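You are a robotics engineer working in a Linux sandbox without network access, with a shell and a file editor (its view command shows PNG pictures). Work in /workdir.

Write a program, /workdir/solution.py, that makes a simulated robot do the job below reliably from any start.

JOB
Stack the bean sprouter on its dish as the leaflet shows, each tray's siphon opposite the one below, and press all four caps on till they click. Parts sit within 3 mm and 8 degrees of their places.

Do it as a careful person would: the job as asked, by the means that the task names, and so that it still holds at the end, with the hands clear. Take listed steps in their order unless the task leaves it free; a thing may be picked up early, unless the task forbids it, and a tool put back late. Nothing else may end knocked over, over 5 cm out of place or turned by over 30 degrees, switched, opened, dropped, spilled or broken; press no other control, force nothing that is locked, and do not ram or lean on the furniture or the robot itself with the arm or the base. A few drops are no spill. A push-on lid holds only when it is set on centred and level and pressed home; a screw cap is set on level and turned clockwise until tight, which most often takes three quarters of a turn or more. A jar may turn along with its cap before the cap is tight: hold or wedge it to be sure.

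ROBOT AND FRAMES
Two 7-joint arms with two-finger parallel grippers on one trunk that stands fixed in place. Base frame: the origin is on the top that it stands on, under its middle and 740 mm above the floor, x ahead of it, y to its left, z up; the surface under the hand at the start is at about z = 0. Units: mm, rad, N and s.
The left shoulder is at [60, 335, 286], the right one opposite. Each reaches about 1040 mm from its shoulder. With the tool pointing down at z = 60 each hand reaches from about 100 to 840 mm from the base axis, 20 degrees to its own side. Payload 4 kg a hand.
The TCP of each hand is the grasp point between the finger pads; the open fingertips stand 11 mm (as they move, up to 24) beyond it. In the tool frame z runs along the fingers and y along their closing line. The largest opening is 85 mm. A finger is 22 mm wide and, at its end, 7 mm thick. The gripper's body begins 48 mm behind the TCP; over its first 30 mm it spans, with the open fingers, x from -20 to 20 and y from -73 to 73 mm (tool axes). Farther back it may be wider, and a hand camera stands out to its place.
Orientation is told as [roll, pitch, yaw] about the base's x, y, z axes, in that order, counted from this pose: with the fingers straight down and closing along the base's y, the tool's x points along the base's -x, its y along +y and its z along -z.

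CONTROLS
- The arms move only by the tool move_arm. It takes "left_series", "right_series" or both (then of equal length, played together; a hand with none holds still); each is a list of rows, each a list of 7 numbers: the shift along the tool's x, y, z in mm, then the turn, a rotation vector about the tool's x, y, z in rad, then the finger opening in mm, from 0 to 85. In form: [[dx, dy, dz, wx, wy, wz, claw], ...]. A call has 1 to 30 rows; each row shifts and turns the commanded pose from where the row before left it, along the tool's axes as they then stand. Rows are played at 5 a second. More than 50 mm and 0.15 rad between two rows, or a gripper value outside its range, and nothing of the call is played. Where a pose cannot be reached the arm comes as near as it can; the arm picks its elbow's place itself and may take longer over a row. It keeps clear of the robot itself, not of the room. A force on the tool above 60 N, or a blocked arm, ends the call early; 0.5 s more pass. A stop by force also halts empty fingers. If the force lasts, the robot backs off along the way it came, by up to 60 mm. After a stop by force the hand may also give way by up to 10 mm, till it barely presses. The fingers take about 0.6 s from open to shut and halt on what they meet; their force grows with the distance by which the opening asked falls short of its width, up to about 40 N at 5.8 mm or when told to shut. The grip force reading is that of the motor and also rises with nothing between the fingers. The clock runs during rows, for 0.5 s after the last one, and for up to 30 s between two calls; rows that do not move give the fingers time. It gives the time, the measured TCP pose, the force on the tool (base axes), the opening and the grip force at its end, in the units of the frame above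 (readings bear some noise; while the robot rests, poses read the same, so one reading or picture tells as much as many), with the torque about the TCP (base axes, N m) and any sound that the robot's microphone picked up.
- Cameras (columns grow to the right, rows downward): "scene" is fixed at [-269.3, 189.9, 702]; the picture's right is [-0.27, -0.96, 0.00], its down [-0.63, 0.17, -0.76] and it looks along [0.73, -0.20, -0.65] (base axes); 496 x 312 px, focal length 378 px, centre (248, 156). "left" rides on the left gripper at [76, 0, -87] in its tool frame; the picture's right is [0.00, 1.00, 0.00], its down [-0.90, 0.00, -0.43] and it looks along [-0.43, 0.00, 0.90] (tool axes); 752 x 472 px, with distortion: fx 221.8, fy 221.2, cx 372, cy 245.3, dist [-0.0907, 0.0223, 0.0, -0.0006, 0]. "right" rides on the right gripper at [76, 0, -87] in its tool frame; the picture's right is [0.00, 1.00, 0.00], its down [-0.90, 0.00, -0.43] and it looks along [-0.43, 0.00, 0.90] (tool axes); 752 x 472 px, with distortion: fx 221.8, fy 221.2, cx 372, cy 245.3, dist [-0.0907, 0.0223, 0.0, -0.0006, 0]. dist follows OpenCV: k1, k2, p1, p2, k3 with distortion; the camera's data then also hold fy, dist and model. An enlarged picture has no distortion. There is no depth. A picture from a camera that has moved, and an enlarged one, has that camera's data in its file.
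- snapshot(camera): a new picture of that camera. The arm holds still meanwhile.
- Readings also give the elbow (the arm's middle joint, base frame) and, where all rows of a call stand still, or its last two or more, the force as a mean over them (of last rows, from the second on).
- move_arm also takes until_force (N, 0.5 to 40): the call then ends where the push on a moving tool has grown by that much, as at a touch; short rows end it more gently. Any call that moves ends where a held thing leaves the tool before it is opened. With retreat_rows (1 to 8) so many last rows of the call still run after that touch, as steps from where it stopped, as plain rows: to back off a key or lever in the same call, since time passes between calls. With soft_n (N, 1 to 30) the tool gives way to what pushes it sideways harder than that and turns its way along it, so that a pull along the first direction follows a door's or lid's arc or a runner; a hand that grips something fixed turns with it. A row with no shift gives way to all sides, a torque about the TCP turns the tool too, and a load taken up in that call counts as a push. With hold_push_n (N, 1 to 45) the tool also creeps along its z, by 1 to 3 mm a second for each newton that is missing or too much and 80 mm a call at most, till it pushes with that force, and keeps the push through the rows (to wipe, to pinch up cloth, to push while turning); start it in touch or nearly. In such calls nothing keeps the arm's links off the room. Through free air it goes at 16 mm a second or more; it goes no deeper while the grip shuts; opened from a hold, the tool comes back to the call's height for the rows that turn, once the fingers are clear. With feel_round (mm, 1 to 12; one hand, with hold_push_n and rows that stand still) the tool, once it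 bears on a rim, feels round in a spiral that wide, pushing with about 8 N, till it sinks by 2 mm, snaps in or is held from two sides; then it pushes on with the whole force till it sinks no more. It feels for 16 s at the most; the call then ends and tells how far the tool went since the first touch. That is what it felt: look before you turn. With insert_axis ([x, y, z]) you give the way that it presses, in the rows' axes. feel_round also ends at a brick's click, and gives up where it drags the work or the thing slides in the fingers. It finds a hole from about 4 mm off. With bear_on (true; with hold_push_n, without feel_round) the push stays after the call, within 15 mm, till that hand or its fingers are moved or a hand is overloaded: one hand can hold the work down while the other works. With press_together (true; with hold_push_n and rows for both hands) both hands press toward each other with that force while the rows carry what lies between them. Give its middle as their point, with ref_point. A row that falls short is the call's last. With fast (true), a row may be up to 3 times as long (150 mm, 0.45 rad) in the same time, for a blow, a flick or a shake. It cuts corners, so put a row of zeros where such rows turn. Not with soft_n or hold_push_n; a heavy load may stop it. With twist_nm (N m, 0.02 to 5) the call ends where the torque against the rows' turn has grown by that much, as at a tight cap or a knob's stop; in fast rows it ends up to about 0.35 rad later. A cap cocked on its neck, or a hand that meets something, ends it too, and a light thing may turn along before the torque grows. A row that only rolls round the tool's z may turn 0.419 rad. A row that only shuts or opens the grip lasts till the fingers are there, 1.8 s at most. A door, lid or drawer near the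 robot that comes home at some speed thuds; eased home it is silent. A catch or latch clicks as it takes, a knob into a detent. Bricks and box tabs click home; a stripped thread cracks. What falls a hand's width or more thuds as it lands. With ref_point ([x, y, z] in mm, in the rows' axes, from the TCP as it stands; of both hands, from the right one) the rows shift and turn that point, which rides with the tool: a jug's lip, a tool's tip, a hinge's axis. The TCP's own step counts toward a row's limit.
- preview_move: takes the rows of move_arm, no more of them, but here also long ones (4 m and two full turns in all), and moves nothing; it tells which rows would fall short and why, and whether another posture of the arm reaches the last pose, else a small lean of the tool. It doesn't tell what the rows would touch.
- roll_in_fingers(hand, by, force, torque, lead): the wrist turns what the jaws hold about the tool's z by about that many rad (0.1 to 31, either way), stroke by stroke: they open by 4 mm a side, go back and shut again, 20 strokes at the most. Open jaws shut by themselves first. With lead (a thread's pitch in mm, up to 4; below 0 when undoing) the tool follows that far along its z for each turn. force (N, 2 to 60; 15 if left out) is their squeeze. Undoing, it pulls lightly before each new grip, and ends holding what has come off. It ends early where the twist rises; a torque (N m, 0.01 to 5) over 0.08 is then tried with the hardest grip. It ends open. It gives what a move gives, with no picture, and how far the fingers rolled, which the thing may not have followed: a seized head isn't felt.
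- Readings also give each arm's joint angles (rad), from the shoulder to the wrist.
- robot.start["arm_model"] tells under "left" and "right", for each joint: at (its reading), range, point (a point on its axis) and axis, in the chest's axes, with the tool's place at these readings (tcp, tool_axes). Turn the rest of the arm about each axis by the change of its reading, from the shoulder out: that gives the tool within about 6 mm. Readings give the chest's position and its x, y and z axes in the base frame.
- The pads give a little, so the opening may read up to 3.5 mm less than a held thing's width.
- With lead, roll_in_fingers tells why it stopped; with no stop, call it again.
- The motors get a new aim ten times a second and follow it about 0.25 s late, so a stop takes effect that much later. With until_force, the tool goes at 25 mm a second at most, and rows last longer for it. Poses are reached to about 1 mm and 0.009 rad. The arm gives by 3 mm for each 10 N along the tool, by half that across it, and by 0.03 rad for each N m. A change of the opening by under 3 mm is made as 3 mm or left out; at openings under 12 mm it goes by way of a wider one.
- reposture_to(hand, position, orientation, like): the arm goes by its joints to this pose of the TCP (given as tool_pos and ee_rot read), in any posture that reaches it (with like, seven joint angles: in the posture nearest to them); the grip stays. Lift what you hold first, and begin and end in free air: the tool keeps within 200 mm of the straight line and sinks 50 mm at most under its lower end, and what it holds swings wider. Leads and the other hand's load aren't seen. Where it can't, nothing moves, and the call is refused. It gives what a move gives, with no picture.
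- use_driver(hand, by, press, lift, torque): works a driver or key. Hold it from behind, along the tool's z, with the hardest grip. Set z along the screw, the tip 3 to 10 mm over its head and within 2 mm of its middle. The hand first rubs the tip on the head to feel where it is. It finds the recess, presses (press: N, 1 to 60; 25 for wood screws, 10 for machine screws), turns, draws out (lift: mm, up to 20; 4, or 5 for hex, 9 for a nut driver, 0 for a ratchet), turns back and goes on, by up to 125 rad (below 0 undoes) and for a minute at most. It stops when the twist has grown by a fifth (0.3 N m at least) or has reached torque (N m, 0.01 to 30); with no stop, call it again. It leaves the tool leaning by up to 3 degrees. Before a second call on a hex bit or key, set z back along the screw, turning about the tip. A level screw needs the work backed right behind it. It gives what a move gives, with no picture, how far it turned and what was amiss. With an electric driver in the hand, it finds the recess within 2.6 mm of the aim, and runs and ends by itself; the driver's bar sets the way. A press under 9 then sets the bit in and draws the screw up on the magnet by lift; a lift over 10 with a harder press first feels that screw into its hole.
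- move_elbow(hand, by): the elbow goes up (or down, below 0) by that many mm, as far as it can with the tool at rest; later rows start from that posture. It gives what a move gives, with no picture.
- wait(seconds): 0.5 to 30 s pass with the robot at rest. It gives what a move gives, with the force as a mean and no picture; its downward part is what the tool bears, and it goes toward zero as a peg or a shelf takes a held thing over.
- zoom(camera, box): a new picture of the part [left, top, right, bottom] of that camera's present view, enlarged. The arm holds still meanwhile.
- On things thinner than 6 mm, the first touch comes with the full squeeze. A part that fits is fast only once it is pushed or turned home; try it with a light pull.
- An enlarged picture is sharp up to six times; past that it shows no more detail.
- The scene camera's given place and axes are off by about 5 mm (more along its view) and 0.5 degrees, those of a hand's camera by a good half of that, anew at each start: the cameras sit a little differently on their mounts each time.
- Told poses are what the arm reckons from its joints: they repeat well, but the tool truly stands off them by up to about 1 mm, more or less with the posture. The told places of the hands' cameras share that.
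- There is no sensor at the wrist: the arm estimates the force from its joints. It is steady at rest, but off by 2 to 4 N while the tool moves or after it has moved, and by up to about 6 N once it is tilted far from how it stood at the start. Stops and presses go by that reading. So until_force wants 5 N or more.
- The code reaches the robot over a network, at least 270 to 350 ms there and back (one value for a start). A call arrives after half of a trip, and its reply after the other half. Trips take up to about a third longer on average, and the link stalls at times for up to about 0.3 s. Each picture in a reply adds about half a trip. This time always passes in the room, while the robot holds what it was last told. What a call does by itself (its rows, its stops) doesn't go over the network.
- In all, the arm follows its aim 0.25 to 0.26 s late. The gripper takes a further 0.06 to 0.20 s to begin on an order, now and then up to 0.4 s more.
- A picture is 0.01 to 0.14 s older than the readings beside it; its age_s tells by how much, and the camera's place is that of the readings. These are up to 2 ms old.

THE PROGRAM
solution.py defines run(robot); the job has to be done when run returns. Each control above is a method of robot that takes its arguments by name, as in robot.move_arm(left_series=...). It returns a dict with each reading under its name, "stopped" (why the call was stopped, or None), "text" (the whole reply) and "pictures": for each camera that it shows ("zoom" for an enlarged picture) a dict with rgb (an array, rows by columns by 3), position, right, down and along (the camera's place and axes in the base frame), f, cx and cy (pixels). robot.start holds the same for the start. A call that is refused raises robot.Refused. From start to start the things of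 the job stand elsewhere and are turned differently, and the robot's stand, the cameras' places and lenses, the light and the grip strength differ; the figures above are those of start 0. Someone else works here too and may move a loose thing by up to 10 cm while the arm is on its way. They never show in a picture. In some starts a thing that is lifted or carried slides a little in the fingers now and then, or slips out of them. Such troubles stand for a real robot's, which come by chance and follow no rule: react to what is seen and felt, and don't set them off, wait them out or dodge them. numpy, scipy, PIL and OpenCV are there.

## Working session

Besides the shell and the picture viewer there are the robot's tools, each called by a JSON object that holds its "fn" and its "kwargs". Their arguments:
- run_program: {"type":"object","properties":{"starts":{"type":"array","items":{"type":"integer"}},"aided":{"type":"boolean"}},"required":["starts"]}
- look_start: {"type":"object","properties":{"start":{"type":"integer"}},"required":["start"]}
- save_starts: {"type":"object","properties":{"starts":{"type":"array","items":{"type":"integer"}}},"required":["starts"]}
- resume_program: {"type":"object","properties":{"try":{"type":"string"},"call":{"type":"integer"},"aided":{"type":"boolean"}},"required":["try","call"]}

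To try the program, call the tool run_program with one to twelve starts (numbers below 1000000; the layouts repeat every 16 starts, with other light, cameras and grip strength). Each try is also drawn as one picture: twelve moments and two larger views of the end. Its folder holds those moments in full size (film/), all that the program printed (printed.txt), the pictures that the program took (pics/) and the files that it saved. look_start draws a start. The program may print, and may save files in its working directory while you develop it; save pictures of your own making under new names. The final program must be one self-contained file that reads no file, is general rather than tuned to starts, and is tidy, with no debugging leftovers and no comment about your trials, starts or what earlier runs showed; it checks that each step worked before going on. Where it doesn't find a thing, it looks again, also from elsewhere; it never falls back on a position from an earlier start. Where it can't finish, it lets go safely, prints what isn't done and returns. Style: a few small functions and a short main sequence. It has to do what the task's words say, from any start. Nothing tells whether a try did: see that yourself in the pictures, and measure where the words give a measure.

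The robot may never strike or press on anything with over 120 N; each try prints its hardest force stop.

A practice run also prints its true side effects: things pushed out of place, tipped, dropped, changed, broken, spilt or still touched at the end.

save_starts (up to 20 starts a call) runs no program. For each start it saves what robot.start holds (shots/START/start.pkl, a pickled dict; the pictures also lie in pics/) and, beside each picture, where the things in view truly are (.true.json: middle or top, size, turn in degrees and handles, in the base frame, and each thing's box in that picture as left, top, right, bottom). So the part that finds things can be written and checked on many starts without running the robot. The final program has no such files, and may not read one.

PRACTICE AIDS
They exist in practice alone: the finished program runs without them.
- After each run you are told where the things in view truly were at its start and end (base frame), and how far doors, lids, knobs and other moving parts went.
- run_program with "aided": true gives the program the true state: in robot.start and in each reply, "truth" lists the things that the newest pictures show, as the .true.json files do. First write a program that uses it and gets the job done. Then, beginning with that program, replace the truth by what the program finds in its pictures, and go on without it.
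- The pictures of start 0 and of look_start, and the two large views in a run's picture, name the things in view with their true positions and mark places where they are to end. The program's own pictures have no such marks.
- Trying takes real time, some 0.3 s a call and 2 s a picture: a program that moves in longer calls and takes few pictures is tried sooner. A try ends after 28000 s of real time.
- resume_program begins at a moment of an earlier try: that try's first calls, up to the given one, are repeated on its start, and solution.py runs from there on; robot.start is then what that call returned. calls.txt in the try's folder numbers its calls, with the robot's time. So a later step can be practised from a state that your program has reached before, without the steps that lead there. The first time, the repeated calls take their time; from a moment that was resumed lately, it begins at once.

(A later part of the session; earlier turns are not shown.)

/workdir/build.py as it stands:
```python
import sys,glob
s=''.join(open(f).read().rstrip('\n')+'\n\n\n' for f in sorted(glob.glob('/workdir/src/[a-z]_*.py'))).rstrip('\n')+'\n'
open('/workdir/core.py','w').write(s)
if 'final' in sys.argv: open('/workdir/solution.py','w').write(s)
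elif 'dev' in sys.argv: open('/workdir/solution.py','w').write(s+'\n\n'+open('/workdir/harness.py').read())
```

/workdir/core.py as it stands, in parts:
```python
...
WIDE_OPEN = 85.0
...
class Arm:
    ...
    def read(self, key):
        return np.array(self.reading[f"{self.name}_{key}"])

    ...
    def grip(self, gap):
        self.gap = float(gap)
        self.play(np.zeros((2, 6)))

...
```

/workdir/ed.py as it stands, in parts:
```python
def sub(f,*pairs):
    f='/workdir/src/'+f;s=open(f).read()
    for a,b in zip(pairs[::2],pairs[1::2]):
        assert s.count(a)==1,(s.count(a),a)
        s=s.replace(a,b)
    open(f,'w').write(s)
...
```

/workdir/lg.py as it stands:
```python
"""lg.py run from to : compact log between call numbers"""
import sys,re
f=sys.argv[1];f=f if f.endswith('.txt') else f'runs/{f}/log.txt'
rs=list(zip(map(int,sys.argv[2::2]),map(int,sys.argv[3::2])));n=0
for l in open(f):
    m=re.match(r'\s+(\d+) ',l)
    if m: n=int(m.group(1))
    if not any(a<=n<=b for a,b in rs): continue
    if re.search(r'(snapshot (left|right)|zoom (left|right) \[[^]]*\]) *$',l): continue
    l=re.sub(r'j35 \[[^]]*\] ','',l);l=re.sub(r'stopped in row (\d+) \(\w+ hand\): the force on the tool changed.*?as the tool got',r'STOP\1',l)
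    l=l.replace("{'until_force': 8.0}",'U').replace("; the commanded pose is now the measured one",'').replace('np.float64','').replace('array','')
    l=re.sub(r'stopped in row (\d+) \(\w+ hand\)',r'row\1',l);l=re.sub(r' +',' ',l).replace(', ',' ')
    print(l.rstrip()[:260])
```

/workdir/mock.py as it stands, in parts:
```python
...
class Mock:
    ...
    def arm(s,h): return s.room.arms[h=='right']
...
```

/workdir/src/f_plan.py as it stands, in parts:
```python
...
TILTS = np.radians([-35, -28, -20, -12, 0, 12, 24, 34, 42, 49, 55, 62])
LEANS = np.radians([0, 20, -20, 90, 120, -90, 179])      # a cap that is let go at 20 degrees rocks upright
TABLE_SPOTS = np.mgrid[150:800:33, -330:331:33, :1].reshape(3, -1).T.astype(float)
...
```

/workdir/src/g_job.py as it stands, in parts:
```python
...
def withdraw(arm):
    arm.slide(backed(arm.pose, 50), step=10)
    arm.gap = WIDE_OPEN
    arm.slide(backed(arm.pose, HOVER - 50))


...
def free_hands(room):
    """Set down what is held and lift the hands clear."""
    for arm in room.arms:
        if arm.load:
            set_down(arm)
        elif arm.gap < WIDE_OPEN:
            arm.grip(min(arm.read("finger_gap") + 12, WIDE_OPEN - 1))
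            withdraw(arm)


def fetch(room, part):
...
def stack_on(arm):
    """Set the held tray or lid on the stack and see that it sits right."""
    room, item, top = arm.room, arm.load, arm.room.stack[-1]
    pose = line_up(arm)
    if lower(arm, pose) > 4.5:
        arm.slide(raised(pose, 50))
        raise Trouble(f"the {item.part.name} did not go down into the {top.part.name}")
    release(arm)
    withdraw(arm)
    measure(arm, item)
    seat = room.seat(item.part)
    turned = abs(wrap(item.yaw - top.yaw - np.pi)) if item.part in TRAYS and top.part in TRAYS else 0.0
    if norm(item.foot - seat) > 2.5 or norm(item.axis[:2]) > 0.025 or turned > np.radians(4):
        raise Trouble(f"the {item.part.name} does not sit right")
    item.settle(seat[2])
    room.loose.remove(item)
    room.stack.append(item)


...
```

```bash
cd /workdir && cat > /tmp/e.py <<'EOF'
from ed import *
sub('src/g_job.py', """        elif arm.gap < WIDE_OPEN:
            arm.grip(min(arm.read("finger_gap") + 12, WIDE_OPEN - 1))
            withdraw(arm)
""", """        elif arm.gap < WIDE_OPEN:
            if arm.gap == 0:
                arm.grip(min(arm.read("finger_gap") + 12, WIDE_OPEN - 1))
            withdraw(arm)
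""", "turned > np.radians(4)", "turned > np.radians(5)")
sub('src/f_plan.py', "[0, 20, -20, 90, 120, -90, 179]", "[0, 20, -20, 90, 105, -90, 179]")
EOF
cat ed.py; PYTHONPATH=. python3 /tmp/e.py; python3 build.py dev; timeout 500 python3 mock.py 0 1 2 3 2>&1 | tail -8; ls runs
```

```text
def sub(f,*pairs):
    f='/workdir/src/'+f;s=open(f).read()
    for a,b in zip(pairs[::2],pairs[1::2]):
        assert s.count(a)==1,(s.count(a),a)
        s=s.replace(a,b)
    open(f,'w').write(s)
def block(f,start,end,new):
    f='/workdir/src/'+f;s=open(f).read();a=s.index(start);b=s.index(end,a+1) if end else len(s)
    open(f,'w').write(s[:a]+new+s[b:])
layout 0 8 [511. -62.] sim 460 cpu 16
layout 1 8 [480.  45.] sim 474 cpu 18
layout 2 8 [497.  67.] sim 429 cpu 14
layout 3 8 [202. 146.] sim 447 cpu 8
002_start1
003_start2
004_start2
005_start2
006_start8
007_start2
008_start2
009_start2
010_start16
010_start17
010_start18
010_start19
010_start20
010_start21
010_start22
010_start23
011_start24
011_start25
011_start26
011_start27
011_start28
011_start29
011_start30
011_start31
012_start2
012_start8
013_start0
013_start1
013_start2
013_start3
013_start4
013_start5
013_start6
013_start7
014_start4
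015_start4
016_start10
016_start11
016_start12
016_start13
016_start14
016_start15
016_start16
016_start9
017_start11
018_start12
018_start17
018_start18
018_start19
018_start21
018_start27
019_start8
019_start9
020_start8
020_start9
021_start11
021_start2
021_start8
021_start9
022_start11
022_start2
022_start8
022_start9
023_start11
023_start2
023_start8
023_start9
024_start11
024_start2
024_start8
024_start9
025_start11
025_start2
025_start8
025_start9Traceback (most recent call last):
  File "/tmp/e.py", line 2, in <module>
    sub('src/g_job.py', """        elif arm.gap < WIDE_OPEN:
    ~~~^^^^^^^^^^^^^^^^^^^^^^^^^^^^^^^^^^^^^^^^^^^^^^^^^^^^^
                arm.grip(min(arm.read("finger_gap") + 12, WIDE_OPEN - 1))
                ^^^^^^^^^^^^^^^^^^^^^^^^^^^^^^^^^^^^^^^^^^^^^^^^^^^^^^^^^
    ...<4 lines>...
                withdraw(arm)
                ^^^^^^^^^^^^^
    """, "turned > np.radians(4)", "turned > np.radians(5)")
    ^^^^^^^^^^^^^^^^^^^^^^^^^^^^^^^^^^^^^^^^^^^^^^^^^^^^^^^^
  File "/workdir/ed.py", line 2, in sub
    f='/workdir/src/'+f;s=open(f).read()
                          ~~~~^^^
FileNotFoundError: [Errno 2] No such file or directory: '/workdir/src/src/g_job.py'
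```

```bash
cd /workdir && sed -i "s#'src/#'#" /tmp/e.py && PYTHONPATH=. python3 /tmp/e.py; python3 build.py dev; grep -n "105\|radians(5)\|gap == 0" solution.py; cp -r src keep/src_v4
```

```text
44:    "white": [(u, z) for u in (-190, -88, 112, 192) for z in (25, 105, 185)] + [(45, 30), (90, 255)],
883:LEANS = np.radians([0, 20, -20, 90, 105, -90, 179])      # a cap that is let go at 20 degrees rocks upright
1056:            if arm.gap == 0:
1117:    if norm(item.foot - seat) > 2.5 or norm(item.axis[:2]) > 0.025 or turned > np.radians(5):
```

{"fn": "run_program", "kwargs": {"starts": [32,33,34,35,36,37,38,39], "aided": false}}

```text
start 32: the program ran to its end; ended at 615 s after 306 calls; force stops 0; side effects: none; picture: runs/026_start32/film.png
truly, at the start (base frame, mm): drip dish middle [511.0, -67.0, 18.0], turned -102.0 degrees; sprouting tray middle [310.0, 173.0, 23.0], turned -155.0 degrees; sprouting tray middle [234.0, -140.0, 23.0], turned 18.0 degrees; sprouting tray middle [743.0, -140.0, 23.0], turned 155.0 degrees; sprouter lid middle [629.0, 161.0, 19.0], turned 144.0 degrees; siphon cap middle [142.0, 93.0, 11.0], turned 18.0 degrees; siphon cap middle [127.0, 10.0, 11.0], turned -93.0 degrees; siphon cap middle [931.0, -61.0, 11.0], turned 0.0 degrees; vent cap middle [907.0, -197.0, 9.0], turned -25.0 degrees; leaflet middle [478.0, -324.0, 133.0], turned 180.0 degrees
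truly, at the end (base frame, mm): drip dish middle [511.0, -67.0, 18.0], turned -102.0 degrees; sprouting tray middle [512.0, -67.0, 52.0], turned 165.0 degrees; sprouting tray middle [512.0, -68.0, 90.0], turned -16.0 degrees; sprouting tray middle [512.0, -68.0, 128.0], turned 165.0 degrees; sprouter lid middle [513.0, -67.0, 162.0], turned 99.0 degrees; vent cap middle [513.0, -67.0, 180.0], turned -6.0 degrees
[194] Trouble: the fingers missed the siphon cap.
[305] The sprouter is stacked and all four caps have clicked.

start 33: the program ran to its end; ended at 834 s after 385 calls; force stops 0; side effects: none; picture: runs/026_start33/film.png
truly, at the start (base frame, mm): drip dish middle [481.0, 45.0, 18.0], turned 166.0 degrees; sprouting tray middle [725.0, -84.0, 23.0], turned -69.0 degrees; sprouting tray middle [765.0, 224.0, 23.0], turned -87.0 degrees; sprouting tray middle [76.0, 155.0, 23.0], turned -76.0 degrees; sprouter lid middle [238.0, -131.0, 19.0], turned -6.0 degrees; siphon cap middle [873.0, -150.0, 11.0], turned -86.0 degrees; siphon cap middle [886.0, 76.0, 11.0], turned -83.0 degrees; siphon cap middle [320.0, 60.0, 11.0], turned 37.0 degrees; vent cap middle [84.0, -185.0, 9.0], turned 12.0 degrees; leaflet middle [414.0, 301.0, 133.0], turned 0.0 degrees
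truly, at the end (base frame, mm): drip dish middle [481.0, 45.0, 18.0], turned 166.0 degrees; sprouting tray middle [482.0, 46.0, 52.0], turned -29.0 degrees; sprouting tray middle [482.0, 44.0, 90.0], turned 151.0 degrees; sprouting tray middle [482.0, 45.0, 128.0], turned -29.0 degrees; sprouter lid middle [481.0, 46.0, 162.0], turned 34.0 degrees; vent cap middle [481.0, 46.0, 180.0], turned 60.0 degrees
[211] Trouble: the fingers missed the siphon cap.
[238] Trouble: the siphon cap slipped out of the fingers.
[269] Trouble: the siphon cap slipped out of the fingers.
[384] The sprouter is stacked and all four caps have clicked.

start 34: the program ran to its end; ended at 600 s after 296 calls; force stops 0; side effects: none; picture: runs/026_start34/film.png
truly, at the start (base frame, mm): drip dish middle [497.0, 65.0, 18.0], turned 72.0 degrees; sprouting tray middle [194.0, 88.0, 23.0], turned 89.0 degrees; sprouting tray middle [200.0, -150.0, 23.0], turned 4.0 degrees; sprouting tray middle [729.0, -128.0, 23.0], turned 170.0 degrees; sprouter lid middle [728.0, 187.0, 19.0], turned 148.0 degrees; siphon cap middle [404.0, -160.0, 11.0], turned 4.0 degrees; siphon cap middle [446.0, -148.0, 11.0], turned 80.0 degrees; siphon cap middle [771.0, 45.0, 11.0], turned -65.0 degrees; vent cap middle [854.0, -80.0, 9.0], turned 122.0 degrees; leaflet middle [478.0, -335.0, 133.0], turned -180.0 degrees
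truly, at the end (base frame, mm): drip dish middle [497.0, 65.0, 18.0], turned 72.0 degrees; sprouting tray middle [497.0, 66.0, 52.0], turned 59.0 degrees; sprouting tray middle [498.0, 65.0, 90.0], turned -120.0 degrees; sprouting tray middle [499.0, 65.0, 128.0], turned 60.0 degrees; sprouter lid middle [497.0, 66.0, 162.0], turned 133.0 degrees; vent cap middle [497.0, 66.0, 180.0], turned 149.0 degrees
[63] Trouble: the fingers missed the siphon cap.
[294] The sprouter is stacked and all four caps have clicked.

start 35: the program ran to its end; ended at 711 s after 353 calls; force stops 0; side effects: none; picture: runs/026_start35/film.png
truly, at the start (base frame, mm): drip dish middle [204.0, 150.0, 18.0], turned -177.0 degrees; sprouting tray middle [187.0, -48.0, 23.0], turned -64.0 degrees; sprouting tray middle [417.0, -329.0, 23.0], turned -105.0 degrees; sprouting tray middle [500.0, 462.0, 23.0], turned 101.0 degrees; sprouter lid middle [257.0, 359.0, 19.0], turned -94.0 degrees; siphon cap middle [312.0, 40.0, 11.0], turned -92.0 degrees; siphon cap middle [236.0, -226.0, 11.0], turned -141.0 degrees; siphon cap middle [240.0, 539.0, 11.0], turned 171.0 degrees; vent cap middle [320.0, 516.0, 9.0], turned -170.0 degrees; leaflet middle [551.0, 88.0, 133.0], turned -80.0 degrees
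truly, at the end (base frame, mm): drip dish middle [204.0, 150.0, 18.0], turned -177.0 degrees; sprouting tray middle [203.0, 150.0, 52.0], turned -45.0 degrees; sprouting tray middle [204.0, 150.0, 90.0], turned 138.0 degrees; sprouting tray middle [204.0, 149.0, 128.0], turned -41.0 degrees; sprouter lid middle [204.0, 148.0, 162.0], turned 161.0 degrees; vent cap middle [204.0, 148.0, 180.0], turned 111.0 degrees
[106] Trouble: the yellow tray slipped out of the fingers.
[126] Trouble: the yellow tray slipped out of the fingers.
[245] Trouble: the siphon cap sits badly in the fingers.
[351] The sprouter is stacked and all four caps have clicked.

start 36: the program ran to its end; ended at 605 s after 300 calls; force stops 0; side effects: none; picture: runs/026_start36/film.png
truly, at the start (base frame, mm): drip dish middle [349.0, 95.0, 18.0], turned -105.0 degrees; sprouting tray middle [260.0, -230.0, 23.0], turned -145.0 degrees; sprouting tray middle [578.0, -296.0, 23.0], turned 79.0 degrees; sprouting tray middle [532.0, 368.0, 23.0], turned -22.0 degrees; sprouter lid middle [320.0, 289.0, 19.0], turned -94.0 degrees; siphon cap middle [237.0, -375.0, 11.0], turned -39.0 degrees; siphon cap middle [413.0, -127.0, 11.0], turned -121.0 degrees; siphon cap middle [313.0, 508.0, 11.0], turned 117.0 degrees; vent cap middle [222.0, 406.0, 9.0], turned -169.0 degrees; leaflet middle [643.0, 31.0, 133.0], turned -94.0 degrees
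truly, at the end (base frame, mm): drip dish middle [349.0, 95.0, 18.0], turned -105.0 degrees; sprouting tray middle [349.0, 95.0, 52.0], turned -104.0 degrees; sprouting tray middle [350.0, 95.0, 90.0], turned 75.0 degrees; sprouting tray middle [349.0, 95.0, 128.0], turned -105.0 degrees; sprouter lid middle [351.0, 95.0, 162.0], turned -124.0 degrees; siphon cap middle [337.0, 51.0, 127.0], turned -30.0 degrees; vent cap middle [351.0, 95.0, 180.0], turned 174.0 degrees
[97] Trouble: the fingers met something on the way to the yellow tray.
[298] The sprouter is stacked and all four caps have clicked.

start 37: the program ran to its end; ended at 847 s after 407 calls; force stops 0; side effects: none; picture: runs/026_start37/film.png
truly, at the start (base frame, mm): drip dish middle [228.0, 90.0, 18.0], turned -85.0 degrees; sprouting tray middle [141.0, -153.0, 23.0], turned -142.0 degrees; sprouting tray middle [447.0, -198.0, 23.0], turned -90.0 degrees; sprouting tray middle [499.0, 402.0, 23.0], turned -89.0 degrees; sprouter lid middle [207.0, 279.0, 19.0], turned -86.0 degrees; siphon cap middle [217.0, -342.0, 11.0], turned 164.0 degrees; siphon cap middle [352.0, -408.0, 11.0], turned 80.0 degrees; siphon cap middle [438.0, 193.0, 11.0], turned 97.0 degrees; vent cap middle [252.0, 413.0, 9.0], turned 120.0 degrees; leaflet middle [679.0, 25.0, 133.0], turned -89.0 degrees
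truly, at the end (base frame, mm): drip dish middle [228.0, 90.0, 18.0], turned -85.0 degrees; sprouting tray middle [227.0, 91.0, 90.0], turned 32.0 degrees; sprouting tray middle [228.0, 90.0, 128.0], turned -148.0 degrees; sprouter lid middle [228.0, 90.0, 162.0], turned -106.0 degrees; vent cap middle [228.0, 90.0, 180.0], turned 31.0 degrees
[67] Trouble: the fingers missed the siphon cap.
[110] Trouble: the yellow tray slipped out of the fingers.
[126] Trouble: the yellow tray slipped out of the fingers.
[285] Trouble: the vent cap sits badly in the fingers.
[338] Trouble: the vent cap slipped out of the fingers.
[405] The sprouter is stacked and all four caps have clicked.

start 38: the program ran to its end; ended at 605 s after 303 calls; force stops 0; side effects: none; picture: runs/026_start38/film.png
truly, at the start (base frame, mm): drip dish middle [186.0, -87.0, 18.0], turned 62.0 degrees; sprouting tray middle [238.0, -295.0, 23.0], turned -85.0 degrees; sprouting tray middle [581.0, -454.0, 23.0], turned 79.0 degrees; sprouting tray middle [471.0, 271.0, 23.0], turned -49.0 degrees; sprouter lid middle [273.0, 159.0, 19.0], turned -93.0 degrees; siphon cap middle [303.0, -489.0, 11.0], turned 15.0 degrees; siphon cap middle [359.0, -171.0, 11.0], turned -123.0 degrees; siphon cap middle [106.0, 72.0, 11.0], turned 21.0 degrees; vent cap middle [288.0, 351.0, 9.0], turned -1.0 degrees; leaflet middle [576.0, -130.0, 133.0], turned -93.0 degrees
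truly, at the end (base frame, mm): drip dish middle [186.0, -87.0, 18.0], turned 62.0 degrees; sprouting tray middle [186.0, -88.0, 52.0], turned -105.0 degrees; sprouting tray middle [186.0, -87.0, 90.0], turned 75.0 degrees; sprouting tray middle [186.0, -87.0, 128.0], turned -104.0 degrees; sprouter lid middle [187.0, -87.0, 162.0], turned -63.0 degrees; vent cap middle [187.0, -87.0, 180.0], turned -31.0 degrees
[228] Trouble: the lid slipped out of the fingers.
[301] The sprouter is stacked and all four caps have clicked.

start 39: the program ran to its end; ended at 533 s after 264 calls; force stops 0; side effects: none; picture: runs/026_start39/film.png
truly, at the start (base frame, mm): drip dish middle [451.0, -57.0, 18.0], turned 93.0 degrees; sprouting tray middle [260.0, 237.0, 23.0], turned 64.0 degrees; sprouting tray middle [232.0, -87.0, 23.0], turned -162.0 degrees; sprouting tray middle [863.0, -217.0, 23.0], turned -162.0 degrees; sprouter lid middle [655.0, 147.0, 19.0], turned -174.0 degrees; siphon cap middle [-20.0, 107.0, 11.0], turned 161.0 degrees; siphon cap middle [102.0, 31.0, 11.0], turned -55.0 degrees; siphon cap middle [950.0, 74.0, 11.0], turned -122.0 degrees; vent cap middle [674.0, -32.0, 9.0], turned 113.0 degrees; leaflet middle [460.0, -323.0, 133.0], turned 178.0 degrees
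truly, at the end (base frame, mm): drip dish middle [451.0, -57.0, 18.0], turned 93.0 degrees; sprouting tray middle [452.0, -57.0, 52.0], turned 14.0 degrees; sprouting tray middle [452.0, -56.0, 90.0], turned -165.0 degrees; sprouting tray middle [451.0, -57.0, 128.0], turned 18.0 degrees; sprouter lid middle [450.0, -57.0, 162.0], turned 141.0 degrees; vent cap middle [450.0, -57.0, 180.0], turned 113.0 degrees
[263] The sprouter is stacked and all four caps have clicked.
```

```bash
cd /workdir && python3 lg.py 026_start32 186 200; echo ======; python3 lg.py 026_start33 203 290
```

```text
 186 t377 repo r [697.3 -71.7 436.0] [ 0.01 0.76 -2.77] F [1.3 -0.2 -1.7] g 85.1 0.1
 187 t380 repo r [449.9 -320.1 640.4] [-0. 0.79 -3.14] F [2.0 0.5 -1.5] g 85.1 0.1
 188 t383 repo l [645.8 289.8 430.2] [0.01 0.39 3.14] F [0.0 0.1 -2.1] g 85.1 0.1
 189 t385 repo l [711.6 263.8 115.2] [ 0. -0. 3.14] F [0.9 -0.2 -3.7] g 85.1 0.1
 fit siphon cap from [714.8 266.72 0. ] to [714.58 266.3 -0. ] axis [0. 0.] share 1.00
 find_cap (([714.58 266.3  -0. ]) ([0. 0. 1.]))
> take left siphon cap[714.58 266.3 -0. ] [714.58 266.3 30.8 ]
 192 t388 move l [714.6 266.5 85.9] [ 0. -0. 3.14] F [0.4 -0.3 -2.5] g 36.5 0.0
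 193 t392 move l [714.7 266.4 30.9] [ 0. -0. 3.14] F [1.0 0.0 -2.9] g 36.5 0.1 U
 194 t394 move l [714.7 266.5 30.9] [ 0. -0. 3.14] F [1.0 0.1 -2.8] g 0.0 29.8
!! Trouble: the fingers missed the siphon cap.
> free_hands
 195 t395 move l [714.7 266.4 30.9] [ 0. -0. 3.14] F [1.1 0.0 -2.7] g 12.0 0.1
 196 t397 move l [714.7 266.1 82.0] [ 0. -0. 3.14] F [0.1 1.0 -3.2] g 12.0 0.1
 197 t399 move l [713.9 266.4 117.7] [ 0. -0. 3.14] F [0.7 0.7 -1.6] g 84.7 0.0
> survey
 198 t401 repo l [581.9 258.1 297.2] [0. 0. 3.14] F [0.8 0.4 -2.4] g 84.7 0.0
 199 t403 repo l [399.6 269.9 400.3] [0. 0. 3.14] F [1.7 0.7 -2.6] g 84.7 0.0
======
 203 t426 repo r [526.8 -152.5 163.6] [ 0.1 0.04 -1.53] F [-1.1 -0.1 -0.8] g 84.8 0.0
 204 t428 repo r [454.6 -329.2 110.7] [ 0.15 0.15 -2.3 ] F [-0.4 0.6 0.7] g 84.8 0.2
 205 t431 repo r [675.6 -261.7 115.4] [ 0.13 0.28 -2.59] F [-2.1 -0.7 -0.8] g 84.8 0.0
 206 t434 repo r [828.2 -160.6 110.7] [ 0.01 0.42 -2.92] F [-1.9 -0.5 0.1] g 84.8 0.1
 fit siphon cap from [ 872.2 -150.79 0. ] to [ 872.12 -151.29 -0. ] axis [0. 0.] share 1.00
 find_cap (([ 872.12 -151.29 -0. ]) ([0. 0. 1.]))
> take right siphon cap[ 872.12 -151.29 -0. ] [ 866.44 -152.54 33.17]
 209 t438 move r [843.9 -157.4 83.2] [ 0.01 0.42 -2.92] F [-0.8 -1.3 -0.3] g 36.4 0.1
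 210 t441 move r [866.0 -152.7 33.6] [ 0.01 0.42 -2.92] F [-1.5 2.9 0.1] g 36.4 0.0 U
 211 t443 move r [866.0 -152.9 34.0] [-0. 0.42 -2.92] F [-2.7 2.1 0.7] g 0.0 34.6
!! Trouble: the fingers missed the siphon cap.
> free_hands
 212 t445 move r [866.0 -152.9 33.8] [-0. 0.42 -2.92] F [-2.7 2.0 0.7] g 12.1 0.0
 213 t447 move r [845.9 -157.1 79.5] [-0. 0.42 -2.92] F [-0.5 -0.3 -2.3] g 12.1 0.0
 214 t448 move r [831.6 -160.5 112.3] [-0. 0.42 -2.92] F [-1.5 1.4 -1.4] g 85.1 0.1
> survey
 215 t451 repo r [709.6 -245.8 451.9] [ 0.01 0.61 -3.02] F [-0.5 1.3 -3.4] g 85.1 0.1
 216 t454 repo r [449.5 -320.3 640.1] [0. 0.79 3.14] F [1.6 1.1 -4.4] g 85.1 0.2
 217 t456 repo l [399.5 269.8 399.9] [-0. 0.01 3.14] F [-1.5 -0.5 0.4] g 84.8 0.0
 219 t458 repo l [450.5 319.3 639.0] [-0. 0.78 3.14] F [0.0 0.1 0.6] g 84.8 0.0
 220 t460 repo r [399.6 -269.8 400.0] [0. 0. 3.14] F [-0.9 -0.4 0.5] g 85.1 0.0
 222 t464 repo r [450.5 -319.3 639.2] [ 0. 0.79 -3.14] F [-1.6 1.5 -0.7] g 85.1 0.1
 223 t471 repo l [430.4 200.6 400.3] [ 0. -0. -1.57] F [-1.0 -0.5 0.7] g 84.8 0.0
 225 t478 repo l [450.4 319.9 640.4] [-0. 0.78 3.14] F [-1.0 0.8 0.2] g 84.8 0.0
 226 t485 repo r [429.5 -199.5 400.6] [-0. -0. 1.57] F [0.0 -0.6 -1.1] g 85.1 0.1
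 stock [('dish' [482 45 0]) ('green tray' [483 45 29]) ('yellow tray' [482 43 67]) ('blue tray' [483 43 105]) ('lid' [241 -134 0]) ('vent cap' [87 -188 0]) ('siphon cap' [963 -161 0])]
> approach siphon cap[ 963.35 -160.72 0. ]
 228 t491 repo r [703.2 -157.4 259.1] [-0.3 0.21 2.41] F [-2.1 -0.3 -2.1] g 85.1 0.0
 229 t495 repo r [897.9 -173.3 94.8] [ 0. 0.73 -2.96] F [-0.7 2.4 -1.2] g 85.1 0.0
 fit siphon cap from [ 959.2 -159.56 0. ] to [ 958.51 -159.72 -0. ] axis [-0. -0.] share 0.97
 find_cap (([ 958.51 -159.72 -0. ]) ([0. 0. 1.]))
> take right siphon cap[ 958.51 -159.72 -0. ] [ 949.11 -161.51 31.92]
 232 t499 move r [912.7 -168.6 72.7] [-0. 0.73 -2.96] F [-0.3 0.8 -2.9] g 36.4 0.1
 233 t503 move r [948.3 -161.6 32.0] [-0. 0.73 -2.96] F [-1.2 2.1 -2.3] g 36.4 0.0 U
 234 t504 move r [948.3 -161.7 32.2] [ 0. 0.73 -2.96] F [-0.9 1.9 -1.8] g 17.6 42.8
 235 t507 move r [948.3 -161.5 103.2] [-0. 0.73 -2.96] F [-1.2 2.8 -3.4] g 17.6 43.3
> set_down right
 236 t511 repo r [849.4 -155.5 98.6] [-0. 0.73 -2.93] F [1.0 1.1 -2.1] g 17.6 42.5
 237 t513 repo r [701.3 -168.2 102.9] [-0. 0.73 -2.89] F [1.3 1.7 -1.8] g 17.6 43.3
> lower right [ 700.94 -167.63 32.2 ]
 238 t516 move r [701.1 -167.3 59.9] [-0. 0.73 -2.89] F [-1.8 1.4 -0.9] g 0.0 34.2 U row10: the held thing left the tool
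!! Trouble: the siphon cap slipped out of the fingers.
> free_hands
 239 t517 move r [701.0 -167.2 59.7] [-0. 0.73 -2.89] F [-0.9 1.1 -2.0] g 12.1 0.0
 240 t519 move r [668.5 -175.6 97.4] [-0. 0.73 -2.89] F [1.5 2.0 -2.6] g 12.1 0.1
 241 t520 move r [646.0 -182.2 123.6] [-0. 0.73 -2.89] F [0.5 1.6 -4.0] g 85.1 0.0
> survey
 242 t524 repo r [651.5 -246.2 395.5] [ 0.02 0.76 -2.99] F [-1.0 3.2 -2.4] g 85.1 0.0
 243 t527 repo r [449.9 -320.5 640.3] [ 0. 0.79 -3.14] F [1.1 2.2 -2.8] g 85.1 0.1
 244 t529 repo l [399.7 269.6 400.1] [0. 0. 3.14] F [0.9 -0.6 0.6] g 84.8 0.1
 246 t531 repo l [450.2 320.3 640.4] [-0. 0.78 3.14] F [-0.8 0.5 0.1] g 84.8 0.1
 247 t533 repo r [399.9 -269.7 400.2] [-0. -0. 3.14] F [-0.8 -1.8 0.2] g 85.1 0.1
 249 t536 repo r [450.2 -320.0 640.5] [0. 0.78 3.14] F [-1.6 2.6 -2.2] g 85.1 0.0
 250 t542 repo l [430.2 199.7 400.7] [ 0. -0. -1.57] F [-1.0 -0.3 1.0] g 84.8 0.0
 252 t549 repo l [449.8 320.5 639.7] [ 0. 0.79 -3.14] F [-0.9 0.2 0.1] g 84.8 0.0
 253 t556 repo r [429.7 -200.3 399.5] [-0. 0. 1.57] F [-1.1 0.6 0.6] g 85.1 0.1
 stock [('dish' [482 46 0]) ('green tray' [483 45 29]) ('yellow tray' [482 44 67]) ('blue tray' [483 44 105]) ('lid' [240 -134 0]) ('vent cap' [86 -188 0]) ('siphon cap' [693 -166 0])]
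> approach siphon cap[ 692.66 -165.78 0. ]
 255 t559 repo r [582.0 -171.1 285.4] [-0. 0. 1.57] F [0.2 -1.4 -0.8] g 85.1 0.1
 256 t561 repo r [692.8 -165.7 115.9] [0. 0. 1.57] F [-1.2 -0.2 -1.5] g 85.1 0.0
 fit siphon cap from [ 692.66 -165.78 0. ] to [ 691.36 -161.65 0. ] axis [ 0. -0.] share 0.23
 find_cap (([ 701.21 -162.92 9. ]) ([-0.99 -0.1  0. ]))
 259 t567 repo r [639.8 -244.7 431.4] [-0.31 0.25 2.32] F [-0.4 1.0 -1.9] g 85.1 0.1
 260 t571 repo r [449.4 -320.1 640.4] [-0. 0.79 3.14] F [-0.8 1.7 -1.5] g 85.1 0.1
 261 t575 repo l [664.7 109.6 442.2] [-0.56 0.07 1.67] F [-1.0 1.5 -0.2] g 84.8 0.0
 262 t579 repo l [638.2 -169.6 104.2] [ 0. -0.49 0.1 ] F [-0.4 -0.2 0.0] g 84.8 0.1
 fit siphon cap from [ 690.76 -164.02 0. ] to [ 691.74 -163.54 -0. ] axis [-0. 0.] share 0.48
 find_cap (([ 703.35 -162.51 9. ]) ([-0.99 -0.1  0. ]))
> take left siphon cap[ 703.35 -162.51 9. ] [ 679.86 -164.98 29.12]
 265 t583 move l [654.0 -167.9 77.6] [ 0. -0.49 0.1 ] F [-0.6 0.2 0.4] g 36.0 0.1
 266 t586 move l [679.9 -164.3 29.5] [ 0. -0.49 0.1 ] F [-0.7 0.2 1.0] g 36.0 0.1 U
 267 t588 move l [679.6 -164.6 29.8] [ 0. -0.49 0.1 ] F [-0.3 0.4 1.3] g 18.0 42.5
 268 t591 move l [678.7 -163.7 100.3] [ 0. -0.49 0.11] F [-1.1 0.1 -1.0] g 18.0 42.8
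> set_down left
 269 t594 repo l [678.7 -163.7 160.2] [ 0. -0.49 0.1 ] F [-0.3 0.0 -0.1] g 0.0 33.1 stopped (left hand): the held thing left the tool thud
!! Trouble: the siphon cap slipped out of the fingers.
> free_hands
 270 t595 move l [678.7 -163.6 159.9] [ 0. -0.49 0.1 ] F [-0.4 -0.1 -0.1] g 12.1 0.1
 271 t597 move l [654.9 -166.5 203.5] [ 0. -0.49 0.1 ] F [-1.2 -0.4 -0.8] g 12.1 0.0
 272 t599 move l [638.4 -167.9 233.9] [ 0. -0.49 0.1 ] F [-0.6 -1.5 0.7] g 85.1 0.2
> survey
 273 t603 repo l [588.8 99.8 347.6] [-0.23 -0.1 1.65] F [-0.2 -1.7 -0.5] g 85.1 0.1
 274 t607 repo l [400.0 270.5 400.0] [-0. -0. -3.14] F [0.0 -0.5 0.7] g 85.1 0.1
 276 t610 repo l [449.5 320.0 640.1] [-0. 0.78 3.14] F [-0.3 0.7 -0.4] g 85.1 0.1
 277 t612 repo r [399.3 -269.9 399.8] [ 0. -0. -3.14] F [-0.4 0.1 0.4] g 85.1 0.0
 279 t615 repo r [450.2 -319.2 639.2] [-0.01 0.78 3.13] F [0.0 1.4 -1.6] g 85.1 0.0
 280 t621 repo l [430.1 200.6 399.7] [ 0. -0. -1.58] F [-0.4 0.6 0.9] g 85.1 0.2
 282 t628 repo l [449.6 320.1 640.5] [ 0. 0.79 -3.14] F [-0.2 0.8 0.5] g 85.1 0.1
 283 t635 repo r [430.3 -199.7 399.6] [ 0. -0. 1.57] F [0.5 -1.6 0.2] g 85.1 0.1
 stock [('dish' [482 45 0]) ('green tray' [483 45 29]) ('yellow tray' [482 43 67]) ('blue tray' [483 43 105]) ('lid' [241 -134 0]) ('vent cap' [85 -185 0]) ('siphon cap' [426 -103 0])]
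> approach siphon cap[ 425.6 -103.15 0. ]
 285 t643 repo r [450.1 -320.0 639.8] [-0.01 0.79 3.14] F [-2.1 2.4 -3.1] g 85.1 0.0
 286 t646 repo l [551.1 90.7 407.5] [-0.05 0.39 2.6 ] F [-1.2 0.8 0.1] g 85.1 0.1
 287 t648 repo l [425.4 -103.4 116.1] [ 0. -0. 2.09] F [-0.5 -0.7 -0.1] g 85.1 0.1
 fit siphon cap from [ 425.6 -103.15 0. ] to [ 428.53 -105.41 0. ] axis [0. 0.] share 0.27
 find_cap (([432.43 -95.69 9. ]) ([-0.67 -0.74 0. ]))
 290 t654 repo l [389.4 -142.7 103.7] [ 0. -0.49 0.84] F [0.2 0.1 -0.8] g 85.1 0.1
```

```bash
cd /workdir && python3 lg.py 026_start35 98 130 232 275; echo ======; python3 lg.py 026_start36 88 104
```

```text
 fit yellow tray from [ 416.77 -328.23 0. ] to [ 416.17 -328.81 0.1 ] axis [0.36 0.17] share 0.96
 find_siphon (([ 404.42 -372.36 24.31]) (-105.1) (45.11))
 99 t211 repo r [415.9 -328.4 131.3] [ 0. -0. -2.09] F [-1.2 -1.4 -1.1] g 85.1 0.1
 fit yellow tray from [ 416.17 -328.81 0. ] to [ 416.45 -328.96 0.4 ] axis [0.31 0.28] share 0.96
 find_siphon (([ 404.99 -372.26 24.67]) (-104.8) (44.78))
> take right yellow tray[ 416.45 -328.96 0. ] [ 416.45 -328.96 46.3 ]
 102 t214 move r [416.3 -328.5 100.9] [ 0. -0. -2.09] F [-1.4 -0.1 -1.6] g 38.4 0.0
 103 t218 move r [416.1 -328.6 46.5] [ 0. -0. -2.09] F [-1.2 -0.6 -0.6] g 38.4 0.1 U
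 104 t219 move r [416.3 -328.6 46.8] [ 0. -0. -2.09] F [-1.1 -0.8 -0.7] g 19.5 40.3
 105 t222 move r [416.3 -329.0 117.6] [ 0. -0. -2.09] F [-0.9 -0.5 -1.7] g 19.5 39.4
> stack_on right
> line_up right
 106 t225 repo r [405.5 -275.3 117.4] [ 0. -0.01 -2.36] F [-0.7 -0.9 0.1] g 0.0 32.1 stopped (right hand): the held thing left the tool
!! Trouble: the yellow tray slipped out of the fingers.
> free_hands
 107 t226 move r [405.4 -275.2 117.3] [ 0. -0.01 -2.36] F [-0.9 -0.6 -0.1] g 12.2 0.1
 108 t228 move r [404.7 -275.3 167.2] [ 0. -0.01 -2.36] F [-1.1 0.1 -0.8] g 12.2 0.1
 109 t230 move r [404.1 -275.4 202.7] [ 0. -0. -2.36] F [-0.4 0.2 -1.7] g 85.1 0.1
> survey
 110 t233 repo r [450.0 -320.2 640.5] [ 0. 0.79 -3.14] F [0.1 -0.1 0.3] g 85.1 0.1
 111 t235 repo l [399.5 269.6 399.2] [ 0. 0. -3.14] F [2.5 1.9 -0.6] g 85.1 0.1
 113 t238 repo l [449.8 320.7 640.5] [ 0. 0.78 -3.14] F [-0.6 -0.6 -1.4] g 85.1 0.2
 114 t240 repo r [399.4 -269.5 399.8] [ 0. 0. -3.14] F [-0.7 -1.2 -0.1] g 85.1 0.1
 stock [('dish' [205 151 0]) ('green tray' [205 151 29]) ('yellow tray' [409 -281 0]) ('blue tray' [501 463 0]) ('lid' [257 360 0]) ('vent cap' [320 520 0]) ('siphon cap' [240 540 0]) ('siphon cap' [235 -225 0])]
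> approach yellow tray[ 409.49 -280.95 0. ]
 116 t244 repo r [409.2 -280.7 131.4] [ 0. 0. -3.14] F [-0.3 -0.4 -0.9] g 85.1 0.0
 fit yellow tray from [ 409.49 -280.95 0. ] to [ 407.43 -282.18 0.2 ] axis [ 0.38 -0.11] share 0.93
 find_siphon (([ 385.67 -321.7  24.27]) (-118.8) (45.12))
 119 t249 repo r [407.3 -281.9 131.2] [ 0.01 0. -2.36] F [-0.5 0.1 -0.1] g 85.1 0.0
 fit yellow tray from [ 407.43 -282.18 0. ] to [ 407.61 -282.59 0.18] axis [0.32 0.2 ] share 0.96
 find_siphon (([ 385.79 -321.95 24.44]) (-119.0) (45.01))
> take right yellow tray[ 407.61 -282.59 0. ] [ 407.61 -282.59 46.3 ]
 122 t253 move r [407.3 -282.5 100.9] [ 0. -0. -2.36] F [-0.9 0.3 0.1] g 38.4 0.0
 123 t256 move r [407.3 -282.2 46.6] [ 0. -0. -2.36] F [-0.1 0.0 0.0] g 38.4 0.0 U
 124 t258 move r [407.4 -282.2 46.8] [ 0. -0. -2.36] F [-0.1 0.1 1.2] g 19.8 39.6
 125 t261 move r [406.6 -282.6 117.6] [ 0. -0. -2.36] F [-0.4 0.4 -3.4] g 19.8 40.1
> stack_on right
> line_up right
 126 t263 repo r [399.2 -254.4 117.6] [ 0. -0.01 -2.49] F [-1.0 -1.7 -0.8] g 0.0 32.4 stopped (right hand): the held thing left the tool
!! Trouble: the yellow tray slipped out of the fingers.
> free_hands
 127 t264 move r [399.2 -254.6 117.4] [ 0. -0.01 -2.49] F [-1.1 -1.6 -0.9] g 12.2 0.0
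 128 t266 move r [398.7 -255.0 168.3] [ 0. -0.01 -2.49] F [-1.6 -1.3 -2.0] g 12.2 0.1
 129 t268 move r [398.8 -255.3 204.0] [ 0. -0. -2.49] F [-1.7 0.3 -2.5] g 85.1 0.1
> survey
 130 t271 repo r [450.0 -320.5 639.9] [0. 0.78 3.14] F [-1.6 0.1 1.6] g 85.1 0.1
 fit siphon cap from [239.36 538.15 0. ] to [239.26 537.87 -0. ] axis [ 0. -0.] share 1.00
 find_cap (([239.26 537.87 -0. ]) ([0. 0. 1.]))
> take left siphon cap[239.26 537.87 -0. ] [239.26 537.87 30.8 ]
 234 t480 move l [239.6 537.6 85.6] [-0. 0. 2.88] F [1.7 1.5 0.8] g 36.5 0.0
 235 t484 move l [238.9 537.5 30.4] [-0. 0. 2.88] F [2.3 0.3 0.3] g 36.5 0.0 U
 236 t486 move l [238.9 537.3 30.6] [-0. 0. 2.88] F [2.3 0.4 0.8] g 17.6 39.8
 237 t488 move l [239.1 536.9 101.2] [-0. 0. 2.88] F [3.1 1.5 -1.4] g 17.6 39.6
> press_on left
> line_up left
 238 t491 repo l [238.9 536.9 209.8] [-0. 0. 2.88] F [2.8 1.7 -2.4] g 17.6 39.6
 239 t493 repo l [323.3 405.5 209.7] [0. 0. 2.62] F [3.5 2.1 -2.3] g 16.3 32.9
 240 t496 repo l [321.4 250.1 209.2] [0. 0. 2.36] F [2.5 2.4 -1.7] g 16.0 32.4
 241 t498 repo l [236.1 120.3 209.6] [0. 0. 2.09] F [1.7 1.9 -0.2] g 16.0 32.3
 242 t500 repo l [236.7 120.0 196.4] [0. 0. 2.09] F [0.8 2.5 0.8] g 16.0 32.9
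 fit blue tray from [203.59 149.88 105.3 ] to [202.97 149.91 105.58] axis [-0. -0.] share 0.57
 find_siphon None
 fit siphon cap from [237.2 120.06 165.8 ] to [237.2 120.06 165.8 ] axis [0.3 0.17] share 0.00
!! Trouble: the siphon cap sits badly in the fingers.
> free_hands
> set_down left
 246 t504 repo l [236.6 120.0 209.4] [0. 0. 2.09] F [2.1 0.1 -2.8] g 16.0 32.5
 247 t506 repo l [314.7 65.5 209.3] [-0. -0. 2.34] F [0.5 1.3 -0.4] g 16.0 32.9
 248 t508 repo l [314.4 65.8 100.2] [-0. -0. 2.34] F [1.9 -0.1 -1.1] g 16.0 32.5
> lower left [314.4 65.7 30.6]
 249 t511 move l [314.4 65.5 52.3] [-0. -0. 2.34] F [1.8 2.4 1.6] g 16.0 32.9 U
 250 t515 move l [314.7 65.7 25.5] [-0. -0. 2.34] F [1.8 1.0 1.9] g 16.0 33.0 U
 short by -5.1
 251 t517 move l [314.8 65.6 25.6] [-0. -0. 2.34] F [1.8 1.0 1.9] g 28.2 0.0
 252 t519 move l [314.4 65.7 75.1] [-0. 0. 2.34] F [0.9 0.8 -2.1] g 28.2 0.1
 253 t520 move l [314.3 65.7 109.7] [-0. 0. 2.34] F [0.9 1.1 -2.0] g 85.1 0.1
> survey
 254 t524 repo l [399.6 270.3 399.9] [ 0.01 -0. 3.14] F [1.4 -1.7 -0.6] g 85.1 0.0
 256 t527 repo l [450.0 320.2 640.0] [ 0.01 0.78 -3.13] F [1.5 -1.0 -0.7] g 85.1 0.0
 257 t528 repo r [399.4 -269.9 399.9] [0. 0. 3.14] F [-0.2 0.7 -0.2] g 85.1 0.1
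 stock [('dish' [201 155 0]) ('green tray' [200 154 29]) ('yellow tray' [202 154 67]) ('blue tray' [202 154 105]) ('lid' [258 361 0]) ('vent cap' [321 519 0]) ('siphon cap' [312 67 0])]
> approach siphon cap[311.83 67.15 0. ]
 259 t532 repo r [450.2 -320.2 640.2] [-0. 0.78 3.14] F [-0.2 0.2 1.0] g 85.1 0.0
 260 t534 repo l [485.0 140.6 364.7] [-0.01 0.4 2.74] F [0.3 -0.1 -2.3] g 85.1 0.1
 261 t537 repo l [312.3 66.8 116.9] [-0. 0. 2.35] F [3.5 0.9 -1.1] g 85.1 0.1
 fit siphon cap from [311.83 67.15 0. ] to [310.14 66.83 -0. ] axis [ 0. -0.] share 1.00
 find_cap (([310.14 66.83 -0. ]) ([0. 0. 1.]))
> take left siphon cap[310.14 66.83 -0. ] [310.14 66.83 30.8 ]
 264 t540 move l [310.1 66.6 86.1] [ 0. -0. 2.35] F [1.3 1.5 -0.1] g 35.8 0.1
 265 t544 move l [311.0 66.7 32.0] [ 0. -0. 2.36] F [1.0 0.9 1.1] g 35.5 0.0 U
 266 t546 move l [311.0 66.7 32.1] [ 0. -0. 2.36] F [1.0 0.9 1.3] g 17.9 39.6
 267 t549 move l [311.3 66.3 102.4] [ 0. -0. 2.36] F [2.2 1.9 -0.5] g 17.9 39.5
> press_on left
> line_up left
 268 t551 repo l [311.2 66.3 210.6] [ 0. -0. 2.35] F [2.9 -0.5 -1.6] g 17.6 39.9
 269 t553 repo l [237.0 123.9 210.0] [0. 0. 2.36] F [3.5 0.4 -1.4] g 17.6 39.6
 270 t554 repo l [236.2 123.8 198.0] [ 0. -0. 2.35] F [0.6 0.7 -0.2] g 17.6 40.4
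 fit blue tray from [202.15 153.51 105.3 ] to [202.55 150.08 105.38] axis [-0. 0.] share 0.64
 find_siphon None
 fit siphon cap from [235.34 123.93 165.9 ] to [234.67 124.56 165.5 ] axis [ 0. -0.] share 0.78
> lower left [237.62 119.72 148.5 ]
 274 t558 move l [237.1 119.2 170.3] [ 0. -0. 2.35] F [2.0 -1.2 -0.9] g 17.6 40.2 U
 275 t562 move l [237.7 119.2 149.5] [ 0. -0. 2.36] F [2.1 1.9 1.1] g 17.6 39.6 U STOP13
 short by 1.0
======
 88 t190 move l [339.5 52.5 90.5] [0. 0.01 1.56] F [0.2 1.8 0.3] g 0.0 32.8
 89 t192 move l [340.1 52.9 140.9] [0. 0.01 1.56] F [0.7 1.8 1.3] g 0.0 31.7
 90 t193 move l [340.6 53.6 175.7] [0. 0.01 1.56] F [1.2 0.8 0.6] g 85.1 0.1
> approach yellow tray[ 573.87 -298.09 0. ]
 91 t196 repo l [449.5 320.2 640.0] [0. 0.78 3.14] F [1.0 1.1 3.0] g 85.1 0.1
 92 t198 repo r [580.0 -305.6 402.3] [-0.01 0.4 -3.14] F [-0.6 -0.2 -0.6] g 85.1 0.0
 93 t201 repo r [573.7 -298.3 131.2] [0. 0. 3.14] F [0.3 0.6 0.4] g 85.1 0.0
 fit yellow tray from [ 578.89 -295.31 0. ] to [ 577.41 -295.78 0.17] axis [ 0.29 -0.16] share 1.00
 find_siphon (([ 586.22 -252.03 24.25]) (78.6) (44.63))
> take right yellow tray[ 577.41 -295.78 0. ] [ 577.41 -295.78 46.3 ]
 96 t204 move r [577.5 -295.7 101.0] [ 0. 0. -3.14] F [-0.1 0.1 -1.0] g 38.3 0.1
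 97 t207 move r [578.5 -295.3 61.1] [ 0. 0. -3.14] F [0.4 1.3 -0.5] g 38.3 0.1 U STOP13
!! Trouble: the fingers met something on the way to the yellow tray.
> free_hands
 98 t209 move r [577.2 -295.8 111.0] [ 0. 0. -3.14] F [-0.4 -1.6 -0.1] g 38.9 0.0
 99 t211 move r [576.3 -296.4 145.9] [ 0. -0. -3.14] F [-2.4 -0.6 -0.2] g 85.1 0.0
> survey
 100 t214 repo r [577.4 -304.3 409.6] [-0. 0.39 -3.13] F [0.6 -1.5 -0.9] g 85.1 0.1
 101 t216 repo r [449.8 -320.4 640.3] [ 0.01 0.79 -3.13] F [-0.7 -2.4 -1.2] g 85.1 0.0
 102 t218 repo l [399.2 268.9 399.9] [0. 0. 3.14] F [0.2 0.8 2.5] g 85.1 0.1
 104 t220 repo l [450.4 320.1 640.5] [-0. 0.79 3.14] F [1.0 1.6 1.7] g 85.1 0.0
```

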